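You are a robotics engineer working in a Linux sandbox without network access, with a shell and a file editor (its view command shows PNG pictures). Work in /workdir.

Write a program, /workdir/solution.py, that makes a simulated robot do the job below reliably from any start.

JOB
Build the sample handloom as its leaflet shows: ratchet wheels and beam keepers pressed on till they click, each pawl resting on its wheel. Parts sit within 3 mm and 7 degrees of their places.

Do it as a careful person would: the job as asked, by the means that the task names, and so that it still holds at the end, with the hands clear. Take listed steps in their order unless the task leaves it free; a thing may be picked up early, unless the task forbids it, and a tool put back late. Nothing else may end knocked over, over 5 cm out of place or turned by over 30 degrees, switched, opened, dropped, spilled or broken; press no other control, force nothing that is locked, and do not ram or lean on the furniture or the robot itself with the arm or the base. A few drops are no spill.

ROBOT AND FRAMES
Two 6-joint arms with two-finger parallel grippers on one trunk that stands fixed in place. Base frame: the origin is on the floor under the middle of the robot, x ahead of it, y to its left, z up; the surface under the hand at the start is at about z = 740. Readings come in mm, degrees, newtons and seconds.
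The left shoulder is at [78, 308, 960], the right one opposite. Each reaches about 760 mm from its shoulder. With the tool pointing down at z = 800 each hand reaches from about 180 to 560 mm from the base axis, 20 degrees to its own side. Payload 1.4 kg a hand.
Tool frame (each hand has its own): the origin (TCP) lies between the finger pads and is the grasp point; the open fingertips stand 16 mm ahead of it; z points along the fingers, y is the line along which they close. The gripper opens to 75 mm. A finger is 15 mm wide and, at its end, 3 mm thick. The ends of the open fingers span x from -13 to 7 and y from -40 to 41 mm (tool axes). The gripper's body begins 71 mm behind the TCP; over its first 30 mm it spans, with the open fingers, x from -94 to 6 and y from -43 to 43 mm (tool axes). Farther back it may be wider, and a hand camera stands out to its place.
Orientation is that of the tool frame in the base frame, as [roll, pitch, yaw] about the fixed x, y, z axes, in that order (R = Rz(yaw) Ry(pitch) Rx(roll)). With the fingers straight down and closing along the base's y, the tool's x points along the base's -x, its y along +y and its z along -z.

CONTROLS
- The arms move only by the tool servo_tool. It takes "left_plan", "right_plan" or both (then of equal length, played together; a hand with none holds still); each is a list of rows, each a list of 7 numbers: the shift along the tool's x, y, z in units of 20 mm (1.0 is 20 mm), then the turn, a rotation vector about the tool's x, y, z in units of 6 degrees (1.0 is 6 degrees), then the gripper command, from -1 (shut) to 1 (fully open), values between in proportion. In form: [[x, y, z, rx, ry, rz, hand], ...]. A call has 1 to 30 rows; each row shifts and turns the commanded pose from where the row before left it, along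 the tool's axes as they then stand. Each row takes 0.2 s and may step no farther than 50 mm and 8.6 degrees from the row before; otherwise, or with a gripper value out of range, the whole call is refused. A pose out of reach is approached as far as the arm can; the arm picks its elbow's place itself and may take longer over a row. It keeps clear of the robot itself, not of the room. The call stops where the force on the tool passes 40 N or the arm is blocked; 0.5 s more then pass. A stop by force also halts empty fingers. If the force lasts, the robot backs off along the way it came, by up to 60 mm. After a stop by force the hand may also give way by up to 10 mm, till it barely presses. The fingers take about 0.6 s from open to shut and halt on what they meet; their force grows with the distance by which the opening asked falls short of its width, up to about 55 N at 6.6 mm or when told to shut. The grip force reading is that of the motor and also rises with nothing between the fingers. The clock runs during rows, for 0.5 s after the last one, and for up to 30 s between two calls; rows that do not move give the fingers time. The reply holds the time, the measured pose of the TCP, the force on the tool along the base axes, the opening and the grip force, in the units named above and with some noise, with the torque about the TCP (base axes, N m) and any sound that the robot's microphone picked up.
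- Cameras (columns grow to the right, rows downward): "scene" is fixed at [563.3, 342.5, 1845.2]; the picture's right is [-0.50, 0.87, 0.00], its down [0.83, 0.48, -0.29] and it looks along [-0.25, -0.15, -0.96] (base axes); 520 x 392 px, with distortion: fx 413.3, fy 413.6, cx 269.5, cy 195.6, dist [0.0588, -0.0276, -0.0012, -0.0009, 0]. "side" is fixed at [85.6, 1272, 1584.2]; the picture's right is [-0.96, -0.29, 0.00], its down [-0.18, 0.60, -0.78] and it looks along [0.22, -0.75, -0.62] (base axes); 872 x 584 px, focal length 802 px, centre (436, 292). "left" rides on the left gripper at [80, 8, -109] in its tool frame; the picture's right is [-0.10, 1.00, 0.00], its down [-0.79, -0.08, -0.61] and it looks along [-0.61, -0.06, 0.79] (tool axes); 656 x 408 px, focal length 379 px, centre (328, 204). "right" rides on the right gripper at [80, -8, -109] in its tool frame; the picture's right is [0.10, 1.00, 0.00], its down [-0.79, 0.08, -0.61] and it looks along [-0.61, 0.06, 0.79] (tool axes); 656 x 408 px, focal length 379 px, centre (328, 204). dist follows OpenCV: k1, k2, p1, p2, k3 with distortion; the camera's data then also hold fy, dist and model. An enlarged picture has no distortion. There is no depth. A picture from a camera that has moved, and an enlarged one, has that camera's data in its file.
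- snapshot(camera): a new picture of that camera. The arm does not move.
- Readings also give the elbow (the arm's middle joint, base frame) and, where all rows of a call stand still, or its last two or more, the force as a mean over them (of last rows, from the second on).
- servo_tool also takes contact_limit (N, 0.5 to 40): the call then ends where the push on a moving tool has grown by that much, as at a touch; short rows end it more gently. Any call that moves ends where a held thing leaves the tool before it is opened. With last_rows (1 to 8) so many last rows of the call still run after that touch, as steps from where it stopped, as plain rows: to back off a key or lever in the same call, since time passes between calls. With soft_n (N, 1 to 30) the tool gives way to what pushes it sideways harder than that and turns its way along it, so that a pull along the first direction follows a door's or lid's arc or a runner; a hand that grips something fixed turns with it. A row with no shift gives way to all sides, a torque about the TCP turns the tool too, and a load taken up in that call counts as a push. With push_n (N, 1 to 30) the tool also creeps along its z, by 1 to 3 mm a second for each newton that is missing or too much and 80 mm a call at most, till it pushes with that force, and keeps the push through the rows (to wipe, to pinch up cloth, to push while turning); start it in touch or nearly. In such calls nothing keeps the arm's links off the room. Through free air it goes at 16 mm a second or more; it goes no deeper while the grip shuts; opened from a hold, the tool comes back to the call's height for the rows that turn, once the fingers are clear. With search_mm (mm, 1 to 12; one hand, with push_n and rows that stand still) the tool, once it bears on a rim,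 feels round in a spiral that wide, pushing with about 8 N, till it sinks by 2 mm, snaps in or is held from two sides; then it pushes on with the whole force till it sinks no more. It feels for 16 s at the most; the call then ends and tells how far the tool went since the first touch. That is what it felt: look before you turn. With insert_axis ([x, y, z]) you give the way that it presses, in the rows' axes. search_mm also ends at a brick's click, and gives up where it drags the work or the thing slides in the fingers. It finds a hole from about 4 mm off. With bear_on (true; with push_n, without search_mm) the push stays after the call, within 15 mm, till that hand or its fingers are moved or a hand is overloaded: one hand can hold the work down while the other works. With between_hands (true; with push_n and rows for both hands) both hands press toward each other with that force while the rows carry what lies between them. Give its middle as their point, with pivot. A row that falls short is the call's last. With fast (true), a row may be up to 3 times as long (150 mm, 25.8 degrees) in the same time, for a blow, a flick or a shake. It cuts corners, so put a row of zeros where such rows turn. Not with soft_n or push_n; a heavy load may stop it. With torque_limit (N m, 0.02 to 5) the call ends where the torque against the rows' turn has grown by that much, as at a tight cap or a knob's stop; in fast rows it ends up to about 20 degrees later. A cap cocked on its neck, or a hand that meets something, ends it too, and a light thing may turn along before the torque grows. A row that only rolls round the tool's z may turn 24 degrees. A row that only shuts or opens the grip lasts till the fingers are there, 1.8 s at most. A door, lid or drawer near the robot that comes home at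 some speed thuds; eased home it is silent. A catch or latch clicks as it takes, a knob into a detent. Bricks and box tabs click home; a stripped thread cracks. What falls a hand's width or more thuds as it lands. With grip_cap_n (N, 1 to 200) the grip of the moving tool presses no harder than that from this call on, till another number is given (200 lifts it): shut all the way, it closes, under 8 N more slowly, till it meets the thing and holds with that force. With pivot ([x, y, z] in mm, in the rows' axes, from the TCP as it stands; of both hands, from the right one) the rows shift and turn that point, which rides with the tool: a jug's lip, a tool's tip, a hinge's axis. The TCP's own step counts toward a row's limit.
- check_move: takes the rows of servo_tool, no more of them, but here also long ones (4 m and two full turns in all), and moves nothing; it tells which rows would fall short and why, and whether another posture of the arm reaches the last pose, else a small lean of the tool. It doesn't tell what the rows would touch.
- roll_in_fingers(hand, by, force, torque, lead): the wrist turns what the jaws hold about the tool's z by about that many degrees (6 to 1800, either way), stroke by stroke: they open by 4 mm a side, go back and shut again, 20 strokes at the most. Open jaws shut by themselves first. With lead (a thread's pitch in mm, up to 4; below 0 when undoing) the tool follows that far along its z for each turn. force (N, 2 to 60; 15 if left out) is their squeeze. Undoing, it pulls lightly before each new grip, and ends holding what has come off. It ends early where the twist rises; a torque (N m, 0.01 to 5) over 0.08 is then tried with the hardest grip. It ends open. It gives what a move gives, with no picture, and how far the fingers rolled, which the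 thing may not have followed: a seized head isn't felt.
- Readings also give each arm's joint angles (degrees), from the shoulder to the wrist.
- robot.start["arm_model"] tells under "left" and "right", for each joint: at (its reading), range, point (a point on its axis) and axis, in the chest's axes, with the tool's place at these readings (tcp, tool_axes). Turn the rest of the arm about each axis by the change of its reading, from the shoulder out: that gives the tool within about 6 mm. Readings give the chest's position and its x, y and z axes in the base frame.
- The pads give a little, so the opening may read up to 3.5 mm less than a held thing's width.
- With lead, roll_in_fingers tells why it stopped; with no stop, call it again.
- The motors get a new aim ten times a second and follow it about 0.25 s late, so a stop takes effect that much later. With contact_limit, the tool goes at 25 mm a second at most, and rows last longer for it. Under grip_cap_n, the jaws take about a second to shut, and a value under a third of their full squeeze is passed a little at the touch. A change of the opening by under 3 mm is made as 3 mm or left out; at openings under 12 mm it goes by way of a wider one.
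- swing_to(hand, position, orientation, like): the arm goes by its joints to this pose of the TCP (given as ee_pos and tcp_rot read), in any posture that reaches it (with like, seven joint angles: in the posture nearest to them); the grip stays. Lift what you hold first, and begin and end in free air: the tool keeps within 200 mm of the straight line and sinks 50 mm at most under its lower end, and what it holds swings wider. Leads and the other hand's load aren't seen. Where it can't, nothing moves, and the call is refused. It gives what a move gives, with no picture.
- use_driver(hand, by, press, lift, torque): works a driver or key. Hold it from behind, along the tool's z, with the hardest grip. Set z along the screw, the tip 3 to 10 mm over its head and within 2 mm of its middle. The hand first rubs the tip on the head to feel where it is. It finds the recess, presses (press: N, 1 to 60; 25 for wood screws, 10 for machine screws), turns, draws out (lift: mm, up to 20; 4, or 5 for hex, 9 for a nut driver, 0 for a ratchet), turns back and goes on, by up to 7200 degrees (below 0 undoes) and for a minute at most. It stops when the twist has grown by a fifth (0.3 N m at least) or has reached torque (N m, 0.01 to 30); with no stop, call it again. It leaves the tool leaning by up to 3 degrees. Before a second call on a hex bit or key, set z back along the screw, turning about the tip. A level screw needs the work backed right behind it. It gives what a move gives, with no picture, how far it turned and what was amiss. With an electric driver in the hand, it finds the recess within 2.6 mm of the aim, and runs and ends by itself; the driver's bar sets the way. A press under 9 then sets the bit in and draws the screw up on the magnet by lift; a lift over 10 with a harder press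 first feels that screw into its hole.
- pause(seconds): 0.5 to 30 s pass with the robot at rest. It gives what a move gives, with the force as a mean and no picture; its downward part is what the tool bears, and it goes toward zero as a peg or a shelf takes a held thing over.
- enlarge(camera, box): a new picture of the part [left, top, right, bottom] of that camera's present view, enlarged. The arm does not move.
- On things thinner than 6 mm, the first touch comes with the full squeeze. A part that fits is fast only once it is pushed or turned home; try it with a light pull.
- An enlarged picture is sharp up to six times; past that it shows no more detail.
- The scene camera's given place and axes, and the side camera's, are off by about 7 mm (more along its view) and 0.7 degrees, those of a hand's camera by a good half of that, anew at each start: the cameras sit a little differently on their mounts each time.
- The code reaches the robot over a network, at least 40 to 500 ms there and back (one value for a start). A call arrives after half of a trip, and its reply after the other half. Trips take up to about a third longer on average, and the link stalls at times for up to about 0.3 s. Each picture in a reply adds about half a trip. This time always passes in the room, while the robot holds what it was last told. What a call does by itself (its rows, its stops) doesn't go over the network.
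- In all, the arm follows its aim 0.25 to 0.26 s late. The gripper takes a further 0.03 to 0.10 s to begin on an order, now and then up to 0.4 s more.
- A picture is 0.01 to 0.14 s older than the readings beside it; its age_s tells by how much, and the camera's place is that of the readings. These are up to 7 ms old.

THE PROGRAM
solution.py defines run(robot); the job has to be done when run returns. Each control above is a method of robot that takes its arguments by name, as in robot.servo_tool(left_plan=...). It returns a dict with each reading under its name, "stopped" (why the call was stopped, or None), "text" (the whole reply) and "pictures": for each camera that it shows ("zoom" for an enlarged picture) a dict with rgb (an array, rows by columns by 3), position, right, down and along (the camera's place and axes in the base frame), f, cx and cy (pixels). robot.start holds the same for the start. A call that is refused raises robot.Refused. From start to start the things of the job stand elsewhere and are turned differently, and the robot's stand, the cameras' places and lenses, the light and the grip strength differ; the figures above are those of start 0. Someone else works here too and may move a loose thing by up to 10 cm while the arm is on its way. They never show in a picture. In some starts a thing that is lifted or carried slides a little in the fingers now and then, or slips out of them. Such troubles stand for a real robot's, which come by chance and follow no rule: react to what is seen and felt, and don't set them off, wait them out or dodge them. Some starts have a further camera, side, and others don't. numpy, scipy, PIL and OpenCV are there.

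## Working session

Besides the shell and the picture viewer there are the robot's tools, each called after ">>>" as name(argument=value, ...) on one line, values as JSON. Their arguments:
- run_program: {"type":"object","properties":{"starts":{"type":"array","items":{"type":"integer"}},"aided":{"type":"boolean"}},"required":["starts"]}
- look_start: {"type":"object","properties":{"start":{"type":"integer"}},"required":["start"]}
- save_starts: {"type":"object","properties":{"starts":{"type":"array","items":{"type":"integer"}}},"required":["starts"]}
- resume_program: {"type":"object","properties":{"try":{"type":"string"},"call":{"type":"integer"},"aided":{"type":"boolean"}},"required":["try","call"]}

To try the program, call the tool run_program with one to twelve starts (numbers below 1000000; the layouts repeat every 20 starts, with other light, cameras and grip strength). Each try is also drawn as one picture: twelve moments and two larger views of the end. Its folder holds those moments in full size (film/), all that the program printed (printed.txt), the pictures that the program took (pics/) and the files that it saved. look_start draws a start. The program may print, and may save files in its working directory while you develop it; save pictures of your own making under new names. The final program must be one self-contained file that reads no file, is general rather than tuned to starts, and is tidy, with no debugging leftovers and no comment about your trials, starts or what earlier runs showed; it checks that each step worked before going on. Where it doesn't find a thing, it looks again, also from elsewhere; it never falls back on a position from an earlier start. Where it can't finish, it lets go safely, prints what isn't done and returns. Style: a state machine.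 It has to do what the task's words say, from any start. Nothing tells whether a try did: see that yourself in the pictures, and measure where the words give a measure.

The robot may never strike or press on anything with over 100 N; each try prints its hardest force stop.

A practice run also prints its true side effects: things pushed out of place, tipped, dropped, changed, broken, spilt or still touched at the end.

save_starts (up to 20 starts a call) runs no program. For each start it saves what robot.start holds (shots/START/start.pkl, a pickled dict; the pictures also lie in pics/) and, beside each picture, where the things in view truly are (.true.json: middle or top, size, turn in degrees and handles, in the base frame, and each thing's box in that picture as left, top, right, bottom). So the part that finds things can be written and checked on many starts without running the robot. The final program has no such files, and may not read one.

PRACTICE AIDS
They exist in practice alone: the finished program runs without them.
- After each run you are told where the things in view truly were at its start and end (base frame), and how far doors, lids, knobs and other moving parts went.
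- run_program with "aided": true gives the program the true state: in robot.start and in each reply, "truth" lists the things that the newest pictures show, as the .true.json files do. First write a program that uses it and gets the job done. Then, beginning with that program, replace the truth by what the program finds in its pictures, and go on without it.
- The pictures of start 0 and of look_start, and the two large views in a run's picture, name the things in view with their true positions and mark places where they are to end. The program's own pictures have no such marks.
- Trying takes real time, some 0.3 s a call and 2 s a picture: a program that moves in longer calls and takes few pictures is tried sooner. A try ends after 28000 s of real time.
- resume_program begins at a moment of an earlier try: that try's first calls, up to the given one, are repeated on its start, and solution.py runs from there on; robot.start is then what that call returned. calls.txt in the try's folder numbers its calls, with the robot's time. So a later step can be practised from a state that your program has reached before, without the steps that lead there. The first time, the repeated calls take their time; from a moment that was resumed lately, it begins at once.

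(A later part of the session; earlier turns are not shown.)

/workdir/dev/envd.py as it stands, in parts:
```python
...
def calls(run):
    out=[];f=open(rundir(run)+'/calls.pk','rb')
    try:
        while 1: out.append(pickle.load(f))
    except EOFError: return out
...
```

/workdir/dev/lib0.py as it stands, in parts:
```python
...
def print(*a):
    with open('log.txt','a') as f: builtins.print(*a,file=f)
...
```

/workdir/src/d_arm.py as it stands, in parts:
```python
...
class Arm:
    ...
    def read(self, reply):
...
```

```bash
cd /workdir && cat > dev/t.py <<'E'
exec(open('/workdir/dev/envd.py').read())
for run,n in (('051_start87',246),('051_start78',120),('051_start78',1120),('051_start78',1656),('051_start78',1686),('051_start86',1152),('051_start96',1319)):
    print(run)
    for c in calls(run):
        if n-3<=c[0]<=n+2:
            h='left' if 'left_plan' in c[2] else 'right'
            r=c[3]; p=c[2].get(h+'_plan')
            if p: print('  ',c[0],len(p),np.round(p[-1],2).tolist(),c[2].get('grip_cap_n'),'open',r[h+'_opening'],'gf',r[h+'_grip_force'],r[h+'_ee_pos'],r[h+'_contact_force'],r.get('heard'),r['clock'])
E
python3 dev/t.py
```

```text
051_start87
   243 1 [-0.01, 0.04, -0.02, -0.02, 0.01, 0.01, 0.01] 200 open 38.4 gf 0.1 [206.9, 488.9, 862.8] [-0.3, -1.0, 0.1] None 368.6
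   244 3 [-0.0, 0.0, -0.0, -0.0, 0.0, -0.0, -1.0] 200 open 23.4 gf 53.1 [206.4, 489.2, 863.1] [-0.5, -1.4, -0.2] None 370.1
   245 1 [0.0, -0.0, 0.0, 0.0, -0.0, -0.0, -1.0] 200 open 23.4 gf 52.6 [206.4, 489.3, 863.1] [0.1, -1.7, 0.3] None 371.1
   246 6 [-0.14, 0.0, -0.35, 0.0, -0.0, -0.0, -1.0] 200 open 0.0 gf 36.1 [206.6, 487.1, 901.6] [0.4, 0.9, 0.2] None 373.3
   247 1 [0.0, -0.0, 0.03, -0.01, 0.02, -0.01, 1.0] 200 open 74.9 gf 0.0 [35.9, -577.8, 1044.1] [-0.3, -0.6, 0.2] None 374.2
   248 3 [0.0, 0.0, 0.0, 0.0, 0.0, 0.0, 1.0] 200 open 74.9 gf 0.0 [35.9, -577.8, 1044.1] [-1.1, 0.1, 0.6] None 375.6
051_start78
   117 1 [0.0, -0.0, -0.0, -0.0, 0.0, -0.0, -1.0] 200 open 11.9 gf 50.5 [355.0, 727.0, 846.8] [0.7, 2.5, 1.7] None 188.0
   118 6 [-0.13, 0.02, -0.35, 0.0, -0.0, -0.0, -1.0] 200 open 11.1 gf 51.3 [354.9, 726.9, 889.7] [-2.9, -7.0, -2.2] None 189.8
   120 24 [0.32, 0.19, 1.13, -0.0, -0.0, 0.0, -1.0] 200 open 0.0 gf 37.5 [418.3, 310.0, 920.0] [0.2, 0.3, 2.2] None 195.4
   121 2 [-0.09, 0.06, 0.06, 0.0, -0.02, -0.02, 1.0] 200 open 75.1 gf 0.0 [39.6, -584.5, 1043.6] [-0.8, -0.2, 1.9] None 196.4
   122 3 [0.0, 0.0, 0.0, 0.0, 0.0, -0.0, 1.0] 200 open 75.1 gf 0.0 [39.8, -584.5, 1043.7] [0.0, 0.8, 0.0] None 197.6
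051_start78
   1117 1 [0.02, 0.02, 0.04, 0.0, -0.02, 0.01, -0.33] 200 open 25.1 gf 0.1 [352.4, -125.4, 791.4] [0.3, -0.3, -0.1] None 1670.1
   1118 3 [-0.0, -0.0, -0.0, 0.0, 0.0, 0.0, -1.0] 200 open 14.0 gf 50.8 [352.3, -125.3, 790.4] [1.6, -2.0, -0.2] None 1671.5
   1119 1 [-0.0, -0.0, -0.0, -0.0, 0.0, 0.0, -1.0] 200 open 14.0 gf 51.3 [352.3, -125.3, 790.4] [0.3, -2.2, -0.5] None 1672.3
   1120 6 [-0.1, 0.01, -0.36, -0.0, -0.0, 0.0, -1.0] 200 open 0.0 gf 38.4 [351.4, -123.3, 819.7] [4.8, -6.9, -0.2] None 1674.1
   1121 1 [0.01, 0.11, -0.08, -0.05, -0.05, -0.03, 1.0] 200 open 74.8 gf 0.1 [40.2, -576.4, 1046.0] [-1.7, -1.5, 0.8] None 1674.9
   1122 3 [0.0, 0.0, 0.0, 0.0, -0.0, -0.0, 1.0] 200 open 74.8 gf 0.1 [39.9, -576.5, 1046.0] [-0.1, -0.5, 0.3] None 1676.1
051_start78
   1653 1 [-0.01, -0.04, -0.02, -0.02, -0.03, -0.0, -0.01] 200 open 37.0 gf 0.2 [329.2, -19.2, 773.4] [-1.8, 1.8, 0.8] None 2482.0
   1654 3 [0.0, -0.0, 0.0, 0.0, -0.0, -0.0, -1.0] 200 open 26.2 gf 51.7 [329.3, -19.6, 773.1] [0.5, -0.2, -0.4] None 2483.4
   1655 1 [0.0, -0.0, -0.0, -0.0, 0.0, 0.0, -1.0] 200 open 26.2 gf 51.2 [329.3, -19.6, 773.1] [0.2, -0.4, 0.7] None 2484.2
   1656 6 [0.0, -0.01, -0.37, -0.0, -0.0, -0.0, -1.0] 200 open 0.0 gf 39.7 [329.6, -19.0, 812.0] [-0.3, -0.6, -0.8] None 2486.4
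   1657 1 [-0.06, 0.04, -0.09, 0.03, -0.07, -0.09, 1.0] 200 open 75.1 gf 0.0 [36.7, -578.4, 1047.4] [0.6, 2.0, -2.1] None 2487.2
   1658 3 [0.0, 0.0, 0.0, 0.0, 0.0, 0.0, 1.0] 200 open 75.1 gf 0.0 [37.2, -578.2, 1047.8] [0.5, 0.9, -0.3] None 2488.4
051_start78
   1683 1 [-0.0, -0.0, -0.0, -0.0, 0.0, 0.0, -1.0] 200 open 26.2 gf 50.9 [331.1, -19.3, 768.5] [-0.9, 1.5, 0.7] None 2546.4
   1684 6 [-0.0, 0.0, -0.37, -0.0, -0.0, -0.0, -1.0] 200 open 26.2 gf 51.1 [329.8, -16.5, 806.4] [-0.6, -1.0, -1.7] None 2548.2
   1686 13 [0.51, 0.96, -0.17, 0.0, 0.0, -0.16, -1.0] 200 open 0.0 gf 39.7 [375.4, 155.0, 866.4] [-1.7, 0.8, 0.7] None 2551.2
   1687 1 [-0.03, 0.12, -0.08, 0.04, -0.1, -0.1, 1.0] 200 open 75.1 gf 0.1 [40.1, -577.7, 1047.7] [0.0, -0.8, 1.5] None 2552.0
   1688 3 [0.0, -0.0, -0.0, -0.0, -0.0, -0.0, 1.0] 200 open 75.1 gf 0.1 [40.2, -577.9, 1047.7] [-1.2, -0.9, 1.4] None 2553.2
051_start86
   1149 1 [-0.02, -0.04, 0.06, -0.02, 0.01, 0.02, -0.25] 200 open 27.7 gf 0.1 [356.9, -76.1, 767.0] [2.2, 1.2, 0.5] None 1970.8
   1150 3 [0.0, 0.0, 0.0, 0.0, -0.0, 0.0, -1.0] 200 open 16.8 gf 59.2 [356.5, -76.0, 766.4] [-0.3, 0.5, 0.8] None 1972.4
   1151 1 [0.0, -0.0, 0.0, 0.0, -0.0, -0.0, -1.0] 200 open 16.8 gf 58.7 [356.5, -76.0, 766.4] [-0.9, 1.2, 1.0] None 1973.4
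   1152 6 [-0.0, 0.01, -0.37, 0.0, -0.0, -0.0, -1.0] 200 open 0.0 gf 45.5 [355.4, -77.6, 806.5] [-0.7, 0.5, -1.5] None 1975.4
   1153 1 [-0.1, -0.03, -0.07, 0.02, -0.05, 0.06, -1.0] 200 open 0.0 gf 45.4 [37.2, 580.4, 1048.8] [-0.3, 3.7, 3.3] None 1976.4
   1154 3 [0.0, -0.0, 0.0, 0.0, -0.0, 0.0, -1.0] 200 open 0.0 gf 45.2 [37.0, 580.3, 1048.7] [0.8, -0.6, -1.2] None 1977.8
051_start96
   1316 1 [-0.01, 0.03, 0.01, -0.0, 0.0, -0.01, -0.33] 200 open 24.8 gf 0.1 [429.7, -231.5, 790.9] [-0.6, -0.2, 0.7] None 1966.2
   1317 3 [0.0, 0.0, 0.0, 0.0, 0.0, 0.0, -1.0] 200 open 14.1 gf 59.5 [430.3, -231.5, 791.0] [0.1, -0.5, 0.2] None 1967.7
   1318 1 [-0.0, 0.0, -0.0, -0.0, -0.0, -0.0, -1.0] 200 open 14.1 gf 59.4 [430.3, -231.5, 791.0] [0.5, 0.0, 0.6] None 1968.6
   1319 6 [0.0, -0.02, -0.38, -0.0, 0.0, -0.0, -1.0] 200 open 0.0 gf 45.4 [428.8, -231.5, 823.6] [0.1, 0.2, -0.7] None 1970.8
   1320 1 [-0.12, -0.06, -0.1, 0.03, -0.02, -0.06, -1.0] 200 open 0.0 gf 45.4 [36.6, 579.6, 1050.5] [1.8, -2.4, -3.5] None 1971.7
   1321 3 [-0.0, 0.0, -0.0, -0.0, -0.0, -0.0, -1.0] 200 open 0.0 gf 45.3 [36.6, 579.6, 1050.6] [0.2, -1.5, -1.5] None 1973.0
```

```bash
cd /workdir && grep -v TEXT runs/051_start98/log.txt | awk '$1>=1210' | grep -v -E "^[0-9]+ +(L|B[0-9]|C[0-9])" | cut -c1-170 | head -120
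```

```text
1210 == check keeper clock 1750 real 1648
1213    fit 166  sc 543 cam [0.9 0.7 0.1] 0.1 | keeper 0.91/101 [ 0.6 -0.1  0.4] 0.8 | base 0.86/129 [ 0.3 -0.1  0. ] 0.2 | frame tray 0.82/95  | plain side 0.89/257  | p
1213    placed 0.5 0.8
1213    play plai[-0.3 -0.  -0. ] pinn[-0.2 -0.  -0. ] post[ 0.1 -0.1 -0. ] post[-0.  -0.1 -0. ] rail[-0.2  0.1  0. ] rail[-0.1 -0.2  0. ] warp[0.4 0.3 0. ] keep[ 0.  -0.
1213 == choose keeper clock 1750 real 1656
1213 == plan pawl clock 1750 real 1656
1213    PLAN pawl 7.3 [('right', 'pass'), ('left', 'place')]
1213 == spot pawl clock 1750 real 1656
1217    fit 167  sc 33 cam [-1.  -2.2 -0.1] 0.2 | pawl 0.00/104 [0.5 0.1 0. ] 0.4 | fittings tray 0.73/136 [0.6 1.5 0. ] 0.1 | base 0.00/3  1.1s
1217    SETBACK the pawl is not where it was
1217 == recover pawl clock 1761 real 1661
1221 == search pawl clock 1765 real 1662
1223    fit 168  sc 77 cam [0. 0. 0.] 0.0 | fittings tray 0.83/268 [-10.4  -1.1   0. ] 0.2 | shuttle 0.01/140 [-10.4  -1.1   0. ] 0.2 | pawl 0.00/64  | pawl 0.06/64  0.5s
1224    fit 169  sc 428 cam [0. 0. 0.] 0.0 | base 0.84/258 [0.1 0.  0. ] 0.1 | cloth beam 0.80/127 [0.2 0.1 0. ] 0.1 | warp beam 0.81/197  | wheel 1.00/31  | wheel 1.00/3
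1225    fit 170  sc 122 cam [0. 0. 0.] 0.0 | frame tray 0.82/264 [-0. -0.  0.] 0.0 | heddle 0.91/144 [-0. -0.  0.] 0.0 0.6s
1226    GUESSES (array([350.4, -68.1, 755. ]), ['0.72 [464.8 -26.5 754.5]'])
1229    fit 171  sc 150 cam [ 0.4 -1.5 -1.9] 0.3 | fittings tray 0.85/165 [0.2 2.  0. ] 0.1 | base 0.93/57 [-0.7 -1.   0. ] 0.0 | frame tray 0.33/3  | plain side 0.88/51 
1232    fit 172  sc 92 cam [ 0.5 -3.1  0.6] 0.4 | fittings tray 0.79/160 [ 0.2 -1.3  0. ] 0.1 | base 0.75/104 [-0.3  2.4  0. ] 0.4 | pinned side 0.86/14  | rail 0.94/47  
1233    ident 39s [(0, 114), (102, 105), (28, 139)]
1233    EXAMINE ('0.34', 'from', array([327.6, -68.7, 751. ]), 'to', array([313. , -91.2, 753.7]), 'up', [0.03, -0.59, 0.81])
1237    fit 173  sc 192 cam [ 0.6 -1.5 -1.6] 0.3 | fittings tray 0.83/160 [-0.   0.8  0. ] 0.1 | base 0.96/71 [ 0.5 -1.4  0. ] 0.3 | frame tray 1.00/69  | plain side 0.72
1240    fit 174  sc 45 cam [-0.4 -2.2  0.5] 0.1 | fittings tray 0.69/159 [ 0.7 -1.   0. ] 0.1 | base 0.96/28 [-0.2  1.3  0. ] 0.1 0.5s
1241    ident 37s [(89, 97), (124, 138), (74, 81)]
1241    EXAMINE ('0.68', 'from', array([464.8, -26.5, 754.5]), 'to', array([419.4, -21.3, 751.5]), 'up', [-0.0, -0.0, 1.0])
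1245    fit 175  sc 42 cam [ 0.1 -0.7  1.6] 0.4 | fittings tray 0.83/153 [-0.9 -0.1  0. ] 0.1 0.2s
1248    fit 176  sc 48 cam [ 0.1 -1.1 -0.2] 0.2 | fittings tray 0.89/158 [-0.5  0.5  0. ] 0.1 0.6s
1249    ident 49s [(118, 126), (110, 139), (106, 140)]
1249    EXAMINE ('0.72', 'from', array([418.9, -50.5, 754.5]), 'to', array([419.5, -55.4, 751. ]), 'up', [-0.0, -0.01, 1.0])
1249 == plan pawl clock 1843 real 1844
1249    PLAN pawl inf []
1249    PLAN pawl inf []
1249    SETBACK there is no way to bring the pawl to its place
1249 == recover pawl clock 1843 real 1848
1253 == search pawl clock 1862 real 1853
1255    fit 177  sc 95 cam [0. 0. 0.] 0.0 | fittings tray 0.83/268 [ 0.4 -0.9  0. ] 0.2 | shuttle 0.01/140 [ 0.4 -0.9  0. ] 0.2 | pawl 0.75/64  | pawl 0.08/49  0.7s
1256    fit 178  sc 427 cam [0. 0. 0.] 0.0 | base 0.84/258 [-0. -0.  0.] 0.0 | cloth beam 0.80/127 [-0. -0.  0.] 0.0 | warp beam 0.82/197  | wheel 1.00/31  | wheel 1.00/3
1257    fit 179  sc 122 cam [0. 0. 0.] 0.0 | frame tray 0.82/264 [-0.  0.  0.] 0.0 | heddle 0.91/144 [-0.  0.  0.] 0.0 0.7s
1258    GUESSES (array([442.9, -57.2, 755. ]), ['0.71 [466.4 -27.3 754.5]'])
1261    fit 180  sc 169 cam [ 0.8 -0.6 -1.4] 0.3 | fittings tray 0.81/160 [0.3 1.2 0. ] 0.2 | base 0.97/59 [-0.6 -0.5  0. ] 0.3 | frame tray 0.98/61  | plain side 0.82/11
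1264    fit 181  sc 42 cam [ 1.4 -1.2 -1.6] 0.3 | fittings tray 0.80/160 [-1.4 -0.2  0. ] 0.1 0.6s
1265    ident 56s [(108, 120), (113, 130), (103, 124)]
1265    EXAMINE ('0.77', 'from', array([420.1, -55.9, 751. ]), 'to', array([419.6, -55.5, 751. ]), 'up', [-0.0, -0.0, 1.0])
1265 == plan pawl clock 1882 real 1934
1265    PLAN pawl inf []
1265    PLAN pawl 26.9 [('right', 'pass'), ('left', 'place')]
1265 == spot pawl clock 1882 real 1938
1268    fit 182  sc 53 cam [-0.3 -2.2 -0.5] 0.3 | pawl 0.46/61 [-1.3  1.  -0.1] 0.2 | fittings tray 0.80/161 [1.3 0.5 0. ] 0.1 0.4s
1268 == grasp pawl clock 1901 real 1946
1277 == weigh pawl clock 1912 real 1951
1278    fit 183  sc 44 cam [-0.7  0.6  0.1] 0.1 | fittings tray 0.75/158 [ 0.7 -0.7  0. ] 0.0 | pawl 0.20/44 [-1.1  0.7 -0.9] 0.1 0.6s
1279    fit 184  sc 45 cam [0.2 0.1 0.1] 0.0 | fittings tray 0.75/159 [-0.1 -0.   0. ] 0.0 | pawl 0.24/46 [ 0.1 -0.  -1.1] 0.1 0.7s
1280    fit 185  sc 45 cam [ 0.1 -0.  -0. ] 0.0 | fittings tray 0.75/159 [-0.1  0.   0. ] 0.0 | pawl 0.20/44 [-0.1 -0.1 -1.1] 0.1 0.7s
1280 == put_back pawl clock 1912 real 1956
1280 == put_down pawl clock 1912 real 1956
1282    fit 186  sc 46 cam [ 0.3 -0.9  0.1] 0.4 | fittings tray 0.77/159 [-0.7 -0.1  0. ] 0.1 | pawl 0.20/44 [-0.1 -0.6 -2.2] 0.6 0.6s
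1296 == search pawl clock 1927 real 1969
1298    fit 187  sc 84 cam [0. 0. 0.] 0.0 | fittings tray 0.84/268 [ 0.1 -0.7  0. ] 0.0 | shuttle 0.01/140 [ 0.1 -0.7  0. ] 0.0 | pawl 0.17/64  | pawl 0.04/48  0.7s
1299    fit 188  sc 427 cam [0. 0. 0.] 0.0 | base 0.83/258 [0. 0. 0.] 0.0 | cloth beam 0.80/127 [0. 0. 0.] 0.0 | warp beam 0.81/197  | wheel 1.00/31  | wheel 1.00/32  | k
1300    fit 189  sc 122 cam [0. 0. 0.] 0.0 | frame tray 0.82/264 [ 0. -0.  0.] 0.0 | heddle 0.91/144 [ 0. -0.  0.] 0.0 0.3s
1301    GUESSES (array([441.2, -56.6, 755. ]), ['0.71 [466.2 -26.7 754.5]'])
1305    fit 190  sc 168 cam [ 0.8 -1.  -1.5] 0.3 | fittings tray 0.79/160 [0.2 1.5 0. ] 0.2 | base 0.95/63 [-0.3 -0.3  0. ] 0.4 | frame tray 0.98/62  | plain side 0.88/8 
1308    fit 191  sc 49 cam [ 0.9 -2.2 -0.4] 0.2 | fittings tray 0.92/155 [-1.   0.3  0. ] 0.2 0.3s
1309    ident 28s [(99, 122), (89, 139), (117, 140)]
1309    EXAMINE ('0.57', 'from', array([418.4, -55.3, 750.9]), 'to', array([425.3, -49.9, 750.2]), 'up', [0.16, 0.03, 0.99])
1313    fit 192  sc 103 cam [ 0.8 -2.4  0.3] 0.2 | fittings tray 0.74/156 [ 1.1 -0.1  0. ] 0.3 | base 0.87/90 [-1.1  0.3  0. ] 0.2 | plain side 0.87/38  | pinned side 0.9
1316    fit 193  sc 43 cam [-0.  -1.9 -0. ] 0.1 | fittings tray 0.73/157 [ 0.6 -1.1  0. ] 0.2 | base 0.92/25 [0.3 1.  0. ] 0.3 0.5s
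1317    ident 36s [(89, 97), (131, 141), (77, 85)]
1317    EXAMINE ('0.66', 'from', array([466.2, -26.7, 754.5]), 'to', array([419.5, -21.2, 751.6]), 'up', [-0.01, 0.02, 1.0])
1321    fit 194  sc 126 cam [ 0.  -1.4 -0.2] 0.2 | fittings tray 0.77/163 [-0.3  1.3  0. ] 0.0 | base 0.96/81 [ 0.1 -1.5  0. ] 0.1 | frame tray 0.69/13  | plain side 1.00
1324    fit 195  sc 61 cam [ 0.5 -1.9  1.6] 0.2 | fittings tray 0.85/164 [-0.4 -1.3  0. ] 0.0 | base 0.93/41 [-0.1  1.3  0. ] 0.3 1.0s
1325    ident 18s [(92, 101), (91, 141), (135, 139)]
1325    EXAMINE ('0.64', 'from', array([430.9, -20.2, 750.5]), 'to', array([419.5, -21.2, 751.7]), 'up', [-0.01, 0.0, 1.0])
1325 == plan pawl clock 2005 real 2105
1325    PLAN pawl inf []
1325    PLAN pawl 23.6 [('right', 'pass'), ('left', 'place')]
1325 == spot pawl clock 2005 real 2109
1328    fit 196  sc 42 cam [-0.9 -1.5  0.1] 0.2 | pawl 0.21/28 [-1.9  0.5 -0.1] 0.3 | fittings tray 0.74/160 [0.5 0.3 0. ] 0.1 0.1s
1328    SETBACK the pawl is not where it was
1328 == recover pawl clock 2024 real 2114
1332 == search pawl clock 2028 real 2115
1335    fit 197  sc 89 cam [0. 0. 0.] 0.0 | fittings tray 0.81/266 [-0.7 -0.8  0. ] 0.3 | shuttle 0.01/139 [-0.6 -0.8  0. ] 0.3 | pawl 0.68/50  | pawl 0.05/64  0.3s
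1336    fit 198  sc 428 cam [0. 0. 0.] 0.0 | base 0.83/258 [ 0. -0.  0.] 0.0 | cloth beam 0.78/127 [ 0. -0.  0.] 0.0 | warp beam 0.83/197  | wheel 1.00/31  | wheel 1.00/3
1337    fit 199  sc 122 cam [0. 0. 0.] 0.0 | frame tray 0.82/264 [-0. -0.  0.] 0.0 | heddle 0.90/144 [-0.  0.  0.] 0.0 0.1s
1338    GUESSES (array([439.7, -24.1, 755. ]), ['0.68 [425.7 -47.6 754.5]'])
1341    fit 200  sc 186 cam [ 0.9 -0.8 -0.8] 0.3 | fittings tray 0.81/159 [0.3 1.3 0. ] 0.2 | base 0.96/71 [-0.9 -0.3  0. ] 0.1 | frame tray 0.94/71  | plain side 0.75/24
1344    fit 201  sc 49 cam [ 0.9 -0.9  1.3] 0.3 | fittings tray 0.89/161 [-0.7 -0.7  0. ] 0.1 0.3s
1345    ident 16s [(91, 100), (96, 138), (97, 126)]
1345    EXAMINE ('0.47', 'from', array([417.1, -21. , 751.5]), 'to', array([419.4, -21.3, 751.4]), 'up', [-0.01, 0.0, 1.0])
1349    fit 202  sc 105 cam [ 0.7 -0.8  0.1] 0.1 | fittings tray 0.82/159 [0.7 0.7 0. ] 0.2 | base 0.86/103 [-0.8 -0.7  0. ] 0.0 | plain side 0.93/28  | pinned side 0.95/
1352    fit 203  sc 44 cam [ 1.7 -0.8 -2.2] 0.3 | fittings tray 0.84/162 [-1.6 -0.4  0. ] 0.4 0.2s
1353    ident 16s [(101, 122), (120, 142), (127, 137)]
1353    EXAMINE ('0.58', 'from', array([425.7, -47.6, 754.5]), 'to', array([424.2, -53.7, 751.7]), 'up', [0.16, 0.02, 0.99])
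1357    fit 204  sc 186 cam [ 0.7 -0.7 -0.7] 0.2 | fittings tray 0.82/156 [1.7 0.2 0. ] 0.3 | base 0.95/73 [-0.8 -0.3  0. ] 0.1 | frame tray 1.00/63  | plain side 0.74/31
1360    fit 205  sc 45 cam [ 1.9 -0.2 -2. ] 0.1 | fittings tray 0.79/161 [-1.2  0.5  0. ] 0.3 | base 0.75/24 [-0.1 -1.   0. ] 0.2 0.2s
1361    ident 21s [(94, 103), (91, 141), (121, 127)]
1361    EXAMINE ('0.48', 'from', array([431.9, -20. , 750.5]), 'to', array([419.6, -21.6, 751.1]), 'up', [-0.01, 0.02, 1.0])
1363    GUESSES (array([679.7, -20.9, 755. ]), ['-0.30 [769.3  58.5 749. ]'])
1364    GUESSES (array([ 442.8, -264. ,  755. ]), ['0.34 [ 426.3 -120.1  754.5]'])
1365    GUESSES (array([199.7, -27.2, 755. ]), ['0.47 [297.3   1.6 758.4]'])
1366    GUESSES (array([436.6, 215.9, 755. ]), ['0.39 [466.5 139.2 751.9]'])
1367    GUESSES (array([ 202.8, -267.2,  755. ]), ['0.34 [ 216.1 -116.   760.5]'])
1368    GUESSES (array([196.6, 212.8, 755. ]), ['0.42 [211.8 133.5 751.4]'])
1369    GUESSES (array([676.6, 219. , 755. ]), ['0.24 [548.1 303.6 749.7]'])
1370    GUESSES (array([ 682.8, -260.9,  755. ]), ['0.04 [ 616.  -306.5  749. ]'])
1371    GUESSES (array([ 446., -504.,  755.]), ['-0.42 [ 328.7 -380.3  749. ]'])
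1372    GUESSES (array([433.4, 455.9, 755. ]), ['0.47 [387.1 434.5 811.8]'])
1373    GUESSES (array([ 685.9, -500.9,  755. ]), ['-0.64 [ 773.6 -345.   749. ]'])
1374    GUESSES (array([ 206. , -507.1,  755. ]), ['-0.01 [ 162.  -283.9  837.2]'])
1375    GUESSES (array([193.5, 452.8, 755. ]), ['0.45 [304.2 425.4 817.1]'])
1376    GUESSES (array([673.4, 459. , 755. ]), ['0.37 [562.1 487.6 750.8]'])
1377    GUESSES (array([ 449.1, -744. ,  755. ]), ['-1.58 [ 552.3 -821.6  832.3]'])
1378    GUESSES (array([430.3, 695.9, 755. ]), ['0.49 [307.7 792.5 754.5]'])
1379    GUESSES (array([ 209.1, -747.1,  755. ]), ['-1.60 [ 321.4 -833.2  824.7]'])
1380    GUESSES (array([190.3, 692.7, 755. ]), ['0.46 [264.2 802.6 754.5]'])
1381    GUESSES (array([187.2, 932.7, 755. ]), ['0.36 [224.  805.2 764.5]'])
1385    fit 206  sc 35 cam [-1.2  1.6  0.2] 0.5 | frame tray 0.72/158 [ 1.3 -1.4  0. ] 0.0 0.4s
1388    fit 207  sc 45 cam [-0.1  2.  -2.8] 0.1 | frame tray 0.88/161 [-1.4 -0.6  0. ] 0.2 0.5s
1389    ident 32s [(41, 118), (30, 121), (31, 142)]
1389    EXAMINE ('0.21', 'from', array([307.7, 792.5, 754.5]), 'to', array([329.9, 792.6, 752.6]), 'up', [0.06, -0.99, -0.12])
1393    fit 208  sc 56 cam [-0.2  0.4  0.8] 0.4 | fittings tray 0.72/163 [ 0.8 -0.1  0. ] 0.2 | plain side 1.00/23 [-1.1 -0.7 -0. ] 0.5 | rail 0.96/46  0.5s
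```

```bash
cd /workdir && ls runs/051_start98/z_id*; python3 - <<'E'
import cv2,glob,numpy as np
fs=sorted(glob.glob('/workdir/runs/051_start98/z_id1*.jpg'))
ims=[cv2.imread(f) for f in fs]; w=max(i.shape[1] for i in ims)
cv2.imwrite('/workdir/v/a.png',np.vstack([np.pad(i,((0,0),(0,w-i.shape[1]),(0,0))) for i in ims[:5]]))
E
```

```text
runs/051_start98/z_id0832.jpg
runs/051_start98/z_id0845.jpg
runs/051_start98/z_id1233.jpg
runs/051_start98/z_id1241.jpg
runs/051_start98/z_id1249.jpg
runs/051_start98/z_id1265.jpg
runs/051_start98/z_id1309.jpg
runs/051_start98/z_id1317.jpg
runs/051_start98/z_id1325.jpg
runs/051_start98/z_id1345.jpg
runs/051_start98/z_id1353.jpg
runs/051_start98/z_id1361.jpg
runs/051_start98/z_id1389.jpg
runs/051_start98/z_id1397.jpg
runs/051_start98/z_id1405.jpg
runs/051_start98/z_id1413.jpg
runs/051_start98/z_id1461.jpg
runs/051_start98/z_id1474.jpg
```

View /workdir/v/a.png

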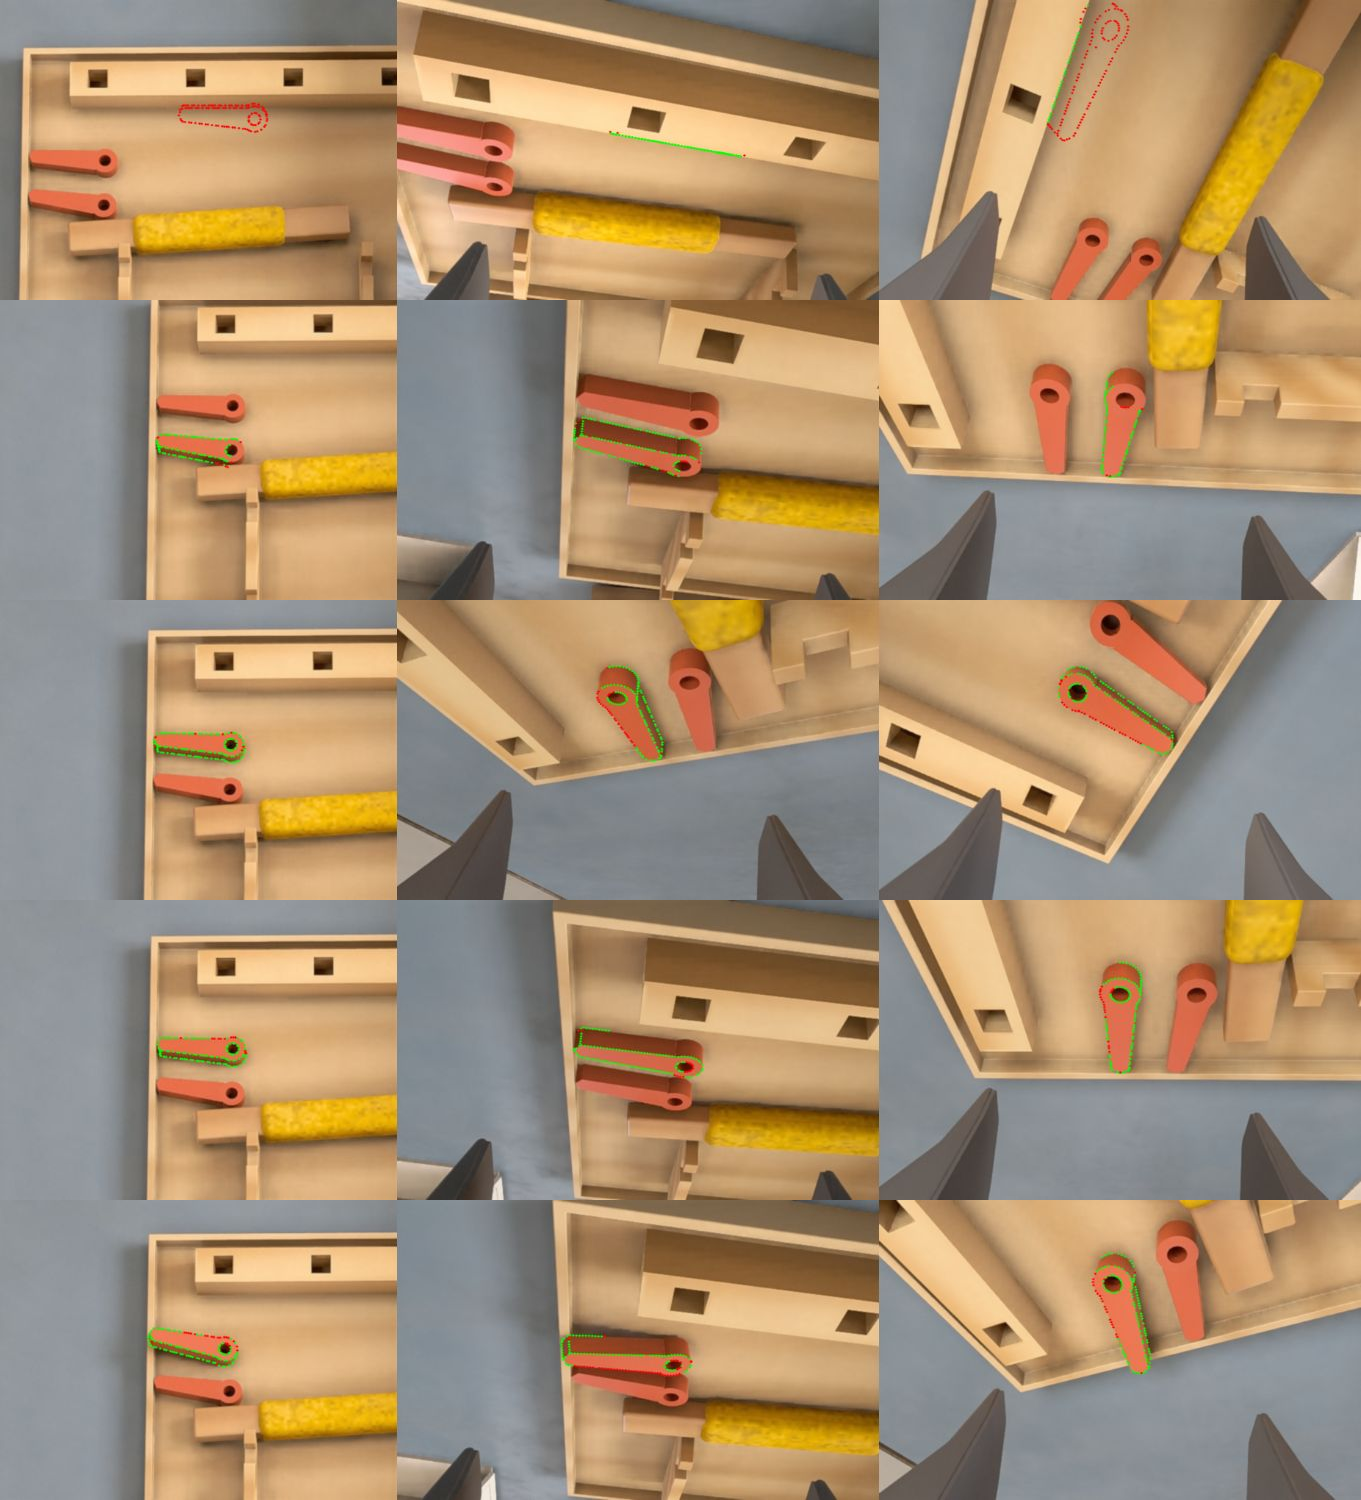

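```bash
cd /workdir && grep -v TEXT runs/051_start98/log.txt | awk '$1>=805 && $1<=900' | grep -v -E "^[0-9]+ +(L|B[0-9]|C[0-9])" | cut -c1-250 | head -50; cat > dev/t.py <<'E'
exec(open('/workdir/dev/envd.py').read())
for run,a,b in (('051_start98',846,875),):
    for c in calls(run):
        if a<=c[0]<=b:
            h='left' if 'left_plan' in c[2] else 'right'
            r=c[3]; p=c[2].get(h+'_plan')
            if p: print('  ',c[0],h,len(p),'open',r[h+'_opening'],'gf',r[h+'_grip_force'],r[h+'_ee_pos'],r[h+'_contact_force'],r.get('heard'),r['clock'])
E
python3 dev/t.py; cat dev/mv.py
```

```text
807    fit 121  sc 580 cam [ 1.4  1.4 -0.5] 0.3 | wheel 0.96/164 [-1.2  1.   1.8] 4.2 | base 0.89/246 [-0.  -0.4  0. ] 0.0 | frame tray 0.92/182  | plain side 0.65/34  | pinned side 0.95/347  | post 0.92/75  | rail 0.93/160  | rail 0.96/435  | cloth 
807    placed 2.6 4.2
807    play plai[0. 0. 0.] pinn[ 0.1 -0.1 -0. ] post[-0. -0. -0.] rail[ 0.1 -0.7  0. ] rail[ 0.1 -0.5  0. ] warp[0.7 1.5 0. ] whee[ 0.  -0.4 -0. ] whee[1.6 1.  1.8]
807 == choose wheel clock 1122 real 973
807 == plan keeper clock 1122 real 973
807    PLAN keeper 0.7 [('left', 'place')]
807 == spot keeper clock 1122 real 974
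811    fit 122  sc 46 cam [-0.7  1.1 -1.3] 0.3 | keeper 0.53/74 [3.3 4.4 0. ] 0.1 | fittings tray 0.67/155 [ 0.8 -1.4  0. ] 0.1 0.7s
811    SETBACK the keeper is not where it was
811 == recover keeper clock 1138 real 982
815 == search keeper clock 1143 real 983
818    fit 123  sc 181 cam [0. 0. 0.] 0.0 | fittings tray 0.83/266 [-1.  -2.7  0. ] 0.1 | shuttle 0.68/140 [-1.  -2.7  0. ] 0.1 | pawl 0.98/64  | pawl 0.98/64  | keeper 0.45/33  | keeper 1.00/33  | keeper 1.00/35  | keeper 1.00/31  1.7s
819    fit 124  sc 412 cam [0. 0. 0.] 0.0 | base 0.82/258 [-0.3  0.4  0. ] 0.1 | cloth beam 0.77/141 [-0.1  0.4  0. ] 0.1 | warp beam 0.69/212  | wheel 0.97/36  | wheel 1.00/39  | plain side 0.92/177  | pinned side 0.83/257  | rail 0.92/166  | rail 0
820    fit 125  sc 121 cam [0. 0. 0.] 0.0 | frame tray 0.81/264 [-0.8  0.   0. ] 0.1 | heddle 0.88/144 [-0.9  0.   0. ] 0.1 0.7s
821    GUESSES (array([ 228.2, -118.1,  755. ]), ['0.81 [ 190.9 -126.   758.5]'])
825    fit 126  sc 43 cam [-0.2  0.2 -0.4] 0.3 | fittings tray 0.81/155 [-0.1 -0.3  0. ] 0.1 0.3s
831    fit 127  sc 44 cam [-0.3 -0.5 -0.5] 0.3 | fittings tray 0.83/158 [0.2 0.5 0. ] 0.2 0.5s
832    ident 33s [(51, 100), (65, 138), (61, 111)]
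832    EXAMINE ('0.47', 'from', array([ 228.2, -118.1,  767. ]), 'to', array([ 199.7, -131.2,  771.8]), 'up', [0.64, 0.76, 0.13])
838    fit 128  sc 49 cam [-0.1  0.3 -0.5] 0.3 | fittings tray 0.96/157 [-0.2 -0.6  0. ] 0.2 0.5s
844    fit 129  sc 44 cam [ 0.1 -0.5 -1. ] 0.3 | fittings tray 0.83/162 [-0.1  0.6  0. ] 0.1 0.3s
845    ident 46s [(88, 100), (116, 127), (105, 115)]
845    EXAMINE ('0.87', 'from', array([ 190.9, -126. ,  758.5]), 'to', array([ 191.5, -139.4,  754.9]), 'up', [-0.16, -0.99, 0.01])
845 == plan keeper clock 1225 real 1107
845    PLAN keeper 19.2 [('left', 'pass'), ('right', 'place')]
845 == spot keeper clock 1225 real 1124
848    fit 130  sc 21 cam [-0.6 -0.8 -0.1] 0.2 | keeper 0.00/0 [0.9 0.1 0. ] 0.0 | fittings tray 0.73/81 [0.8 0.2 0. ] 0.0 0.5s
848 == grasp keeper clock 1250 real 1132
862 == weigh keeper clock 1265 real 1139
863    fit 131  sc 6 cam [ 0.2  0.  -0.9] 0.3 | fittings tray 0.61/33 [-0.1  0.3  0. ] 0.1 | keeper 0.00/0 [ 0.1 -0.5 -0.9] 0.3 0.4s
865    fit 132  sc 148 cam [-0.6 -1.2  1.4] 0.6 | fittings tray 0.55/155 [-0.4  2.2  0. ] 0.7 | base 0.73/123 [-0.2 -1.8  0. ] 0.2 | plain side 0.86/42  | pinned side 0.85/60  | rail 0.82/98  | cloth beam 0.76/25  | wheel 1.00/12  | keeper 0.94/108 [
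865 == plan keeper clock 1270 real 1149
865    PLAN keeper 10.6 [('left', 'pass'), ('right', 'place')]
865 == offer keeper clock 1270 real 1156
867    fit 133  sc 33 cam [-0.  0.  0.] 0.0 | keeper 0.97/105 [ 0.5 -0.5  0.3] 1.3 0.3s
867 == spot keeper clock 1276 real 1160
870    fit 134  sc 21 cam [ 0.3 -0.6 -0.3] 0.1 | keeper 0.98/64 [-0.8  1.6  0.8] 1.3 0.2s
870 == grasp keeper clock 1284 real 1167
878 == weigh keeper clock 1294 real 1173
879    fit 135  sc 20 cam [-0.3  0.6  0.3] 0.1 | keeper 1.00/56 [0.4 1.2 1. ] 0.9 0.3s
879 == plan keeper clock 1294 real 1174
879    PLAN keeper 1.8 [('right', 'place')]
879 == carry keeper clock 1294 real 1174
882    fit 136  sc 279 cam [-1.  -0.1 -0. ] 0.6 | base 0.50/28 [0.3 0.6 0. ] 0.2 | frame tray 0.95/85 [ 0.1 -0.2  0. ] 0.2 | plain side 0.94/110  | pinned side 0.99/159  | post 0.84/140  | post 0.89/73  | rail 0.91/122  | rail 1.00/84  | warp beam 0.
884 == insert keeper clock 1311 real 1188
890    fit 137  sc 317 cam [ 1.1 -0.6 -1.3] 0.3 | fittings tray 0.73/217 [-1.2  3.8  0. ] 0.9 | base 0.93/28 [-0.2 -1.1  0. ] 0.4 | frame tray 1.00/24  | plain side 1.00/12  | pinned side 0.88/210  | post 1.00/10  | post 0.95/62  | rail 0.96/274  | c
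890     measure shift [ 0.1  0.4 -0. ] at [ 0.6 -1.4 27.4] tilt [  0.1 -12.1  -0.7] F [ 1.5 -2.3  0.5] 
894     hover [-1 -1] at [ 3.3  0.5 27.3] tilt [  0.1 -12.1   0.1] F [-1.4  1.1 -0.6] 
   846 left 3 open 74.8 gf 0.0 [257.5, -92.8, 859.0] [-0.7, -0.2, 1.1] None 1244.3
   847 left 26 open 74.8 gf 0.0 [192.2, -146.2, 822.2] [3.9, -9.2, -0.7] None 1250.3
   849 left 3 open 36.7 gf 0.0 [190.8, -145.0, 822.0] [-0.4, 2.1, -0.4] None 1252.4
   850 left 3 open 36.7 gf 0.0 [189.8, -145.1, 797.7] [-2.0, 5.8, 2.1] None 1253.6
   851 left 1 open 36.7 gf 0.1 [192.8, -144.1, 795.4] [-1.6, 2.3, 0.2] None 1254.4
   852 left 1 open 36.7 gf 0.0 [193.6, -145.6, 794.8] [-2.2, 4.2, -0.2] None 1255.2
   853 left 1 open 36.7 gf 0.1 [194.7, -145.2, 793.1] [0.9, -1.6, -0.5] None 1256.0
   854 left 1 open 36.7 gf 0.2 [194.4, -143.9, 794.3] [0.4, -3.2, -0.2] None 1256.8
   855 left 2 open 36.7 gf 0.2 [195.5, -145.8, 782.3] [-0.7, -1.6, 0.9] None 1257.8
   856 left 1 open 36.7 gf 0.1 [195.2, -145.9, 782.0] [-4.0, 8.7, 3.7] None 1258.6
   857 left 1 open 36.7 gf 0.1 [193.0, -146.6, 781.4] [-4.1, 9.2, 3.8] None 1259.3
   858 left 1 open 36.7 gf 0.0 [194.0, -146.7, 781.6] [-0.2, 1.6, 2.8] None 1260.1
   859 left 1 open 36.7 gf 0.1 [194.2, -146.6, 781.5] [1.7, -3.2, 4.5] None 1260.9
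   860 left 3 open 27.8 gf 51.4 [193.7, -145.3, 781.0] [0.1, 1.0, 3.4] None 1262.3
   861 left 1 open 27.8 gf 50.4 [193.7, -145.3, 781.0] [0.7, 1.2, 4.3] None 1263.1
   862 left 6 open 27.8 gf 51.1 [192.6, -140.6, 800.0] [-2.8, 6.0, -3.4] None 1264.9
   864 left 20 open 27.8 gf 51.0 [137.4, 9.6, 1049.7] [-0.9, 0.7, 0.9] None 1270.2
   866 left 14 open 27.8 gf 51.2 [443.3, 83.2, 1011.6] [-5.6, -0.5, -1.2] None 1276.5
   868 right 3 open 74.5 gf 0.0 [38.9, -581.2, 1047.0] [-0.2, 1.0, -0.1] None 1278.0
   869 right 27 open 74.5 gf 0.1 [375.1, 27.5, 1040.8] [0.4, 0.1, 0.9] None 1284.0
   871 right 3 open 24.6 gf 0.1 [374.7, 27.3, 1039.5] [0.7, 0.3, 1.0] None 1285.9
   872 right 3 open 24.6 gf 0.0 [395.9, 44.8, 1034.9] [-0.4, -0.6, -2.8] None 1287.1
   873 right 1 open 24.6 gf 0.1 [398.2, 44.6, 1036.2] [0.5, 2.4, 0.4] None 1287.9
   874 right 2 open 24.6 gf 0.1 [413.0, 53.9, 1032.2] [-1.9, -1.5, 0.1] None 1288.9
   875 right 1 open 24.6 gf 0.1 [413.5, 55.5, 1033.0] [-1.4, -2.0, 0.2] None 1289.7
# mv.py COLS WIDTH start:glob ... (files of the last run given in env R) -> v/a.png
import sys,glob,cv2,numpy as np,os
R=os.environ.get('R'); cols,w=int(sys.argv[1]),int(sys.argv[2]); ims=[]
for a in sys.argv[3:]:
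    s,g=a.split(':'); g='f*_%s.jpg'%g if g.isdigit() else 'z_id%04d.jpg'%int(g[1:]) if g[0]=='i' else g
    f=sorted(glob.glob('/workdir/runs/%s_start%s/%s'%(R,s,g)))[-1]; im=cv2.imread(f)
    if im.shape[1]==656: im=im[::-1,::-1]
    im=cv2.resize(im,(w,w*im.shape[0]//im.shape[1]),interpolation=cv2.INTER_AREA); cv2.putText(im,a,(3,16),0,.6,(0,255,255),2); ims.append(im)
H=max(i.shape[0] for i in ims); ims=[np.pad(i,((0,H-i.shape[0]),(0,0),(0,0))) for i in ims]
while len(ims)%cols: ims.append(np.zeros_like(ims[0]))
cv2.imwrite('/workdir/v/a.png',np.vstack([np.hstack(ims[i:i+cols]) for i in range(0,len(ims),cols)]))
```

```bash
cd /workdir && R=051 python3 dev/mv.py 1 1200 98:i845 && cp v/a.png v/b.png && R=051 python3 dev/mv.py 2 600 98:848 98:863 98:865 78:f0*_9[0-9][0-9].jpg; python3 -c "
import cv2,numpy as np
a,b=cv2.imread('/workdir/v/a.png'),cv2.imread('/workdir/v/b.png'); cv2.imwrite('/workdir/v/a.png',np.vstack([b,a]))"; grep -n -A14 "^PACKING\|^GAP\|^FLOORS" src/b_models.py | head -70; grep -n -B1 -A22 "def fittings_tray\|def keeper_shape" src/b_models.py
```

```text
126:FLOORS = {'base': 0.0, 'frame tray': 5.5, 'fittings tray': 5.5}
127-
128-# The gap between the keepers' rack and the rim of their tray, which is a hair narrower than a keeper's stem.
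129:GAP = Shape([box((-130, 130), (-121, -113), (4, 18), ANY)])
130-
131-# Where the parts are packed, in the frame of their tray.
132:PACKING = {
133-    'frame tray': [('plain side', flat(0, 0, 9)), ('pinned side', flat(0, -44, 9)), ('rail', flat(0, -102, 9)),
134-                   ('rail', flat(0, -144, 9)), ('heddle', flat(0, -186, 9)),
135-                   ('post', flat(-122, -210, 9, 90)), ('post', flat(122, -210, 9, 90))],
136-    'fittings tray': [('cloth beam', flat(0, 112, 32)), ('warp beam', flat(0, 48, 32)), ('shuttle', flat(0, 0, 15.5))]
137-    + [('wheel', flat(x, -50, 13)) for x in (-115, -45)] + [('pawl', flat(x, -50, 11)) for x in (8, 86)]
138-    + [('keeper', flat(x, -98, 27)) for x in (-105, -35, 35, 105)],
139-}
140-
141-
70-
71:def keeper_shape():
72-    """With its rounded edges it looks a quarter of a mm smaller all round than it is."""
73-    return Shape([box((-14.75, 14.75), (-7.25, 7.25), (0.25, 11.75), BROWN),
74-                  box((-5.75, 5.75), (-5.75, 5.75), (-16.75, 0.25), BROWN)], spacing=1.0)
75-
76-
77-def tray_solids(ys):
78-    rim = (5.5, 15.5)
79-    return ([box((-160, 160), ys, (0, 5.5), TAN), box((-160, 160), (ys[0], ys[0] + 5), rim, TAN),
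80-             box((-160, 160), (ys[1] - 5, ys[1]), rim, TAN)]
81-            + mirrored(lambda s: box((s * 155, s * 160), (ys[0] + 5, ys[1] - 5), rim, TAN)))
82-
83-
84-def frame_tray_shape():
85-    solids = tray_solids((-250.5, 35.5))
86-    for s in (-1, 1):
87-        solids += [box((s * 37, s * 53), ys, (5.5, 23), TAN)
88-                   for ys in ((-197, -191.5), (-180.5, -149.5), (-138.5, -107.5), (-96.5, -50.5), (-37.5, -6.5), (6.5, 20))]
89-        solids += [box((s * 105.5, s * 139), (-229, -191), (5.5, 27), TAN)]
90-    return Shape(solids, spacing=3)
91-
92-
93:def fittings_tray_shape():
94-    solids = tray_solids((-128, 148)) + [box((-125, 125), (-111.3, -85), (5.5, 26.5), TAN)]
95-    for ys in ((28, 41.5), (54.5, 105.5), (118.5, 131)):
96-        solids += mirrored(lambda s: box((s * 81, s * 89), ys, (5.5, 37.5), TAN))
97-    return Shape(solids, spacing=3)
98-
99-
100-SHAPES = {
101-    'table': Shape([box((-200, 1200), (-900, 1200), (-30, 0), ANY, seen=False)]),
102-    'leaflet': Shape([Solid([(x, y, z) for x, z in ((0, 0), (150, 258), (190, 0)) for y in (-210, 210)], WHITE)],
103-                     spacing=6, berth=12),
104-    'base': base_shape(),
105-    'frame tray': frame_tray_shape(),
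106-    'fittings tray': fittings_tray_shape(),
107-    'plain side': side_shape(False),
108-    'pinned side': side_shape(True),
109-    'rail': Shape(comb([-103, -92, -78, 78, 92, 103], 5, [0, 18, 0, 18, 0], [44] * 5, WOOD)),
110-    'post': Shape([box((-12, 12), (-10, 10), (0, 40), WOOD), box((-12, 12), (-10, 2), (40, 110), WOOD)]
111-                  + mirrored(lambda s: box((s * 5.6, s * 12), (2, 10), (40, 110), WOOD))),
112-    'heddle': Shape([box((-61.5, 61.5), (-5, 5), zs, BROWN) for zs in ((0, 12.5), (77.3, 90))]
113-                    + mirrored(lambda s: box((s * 52, s * 61.5), (-5, 5), (12.5, 77.3), BROWN))
114-                    + [box((-55, 55), (-1, 1), (5, 85), METAL, seen=False)]),
115-    'cloth beam': beam_shape([((-60, 60), 17, WHITE)]),
```

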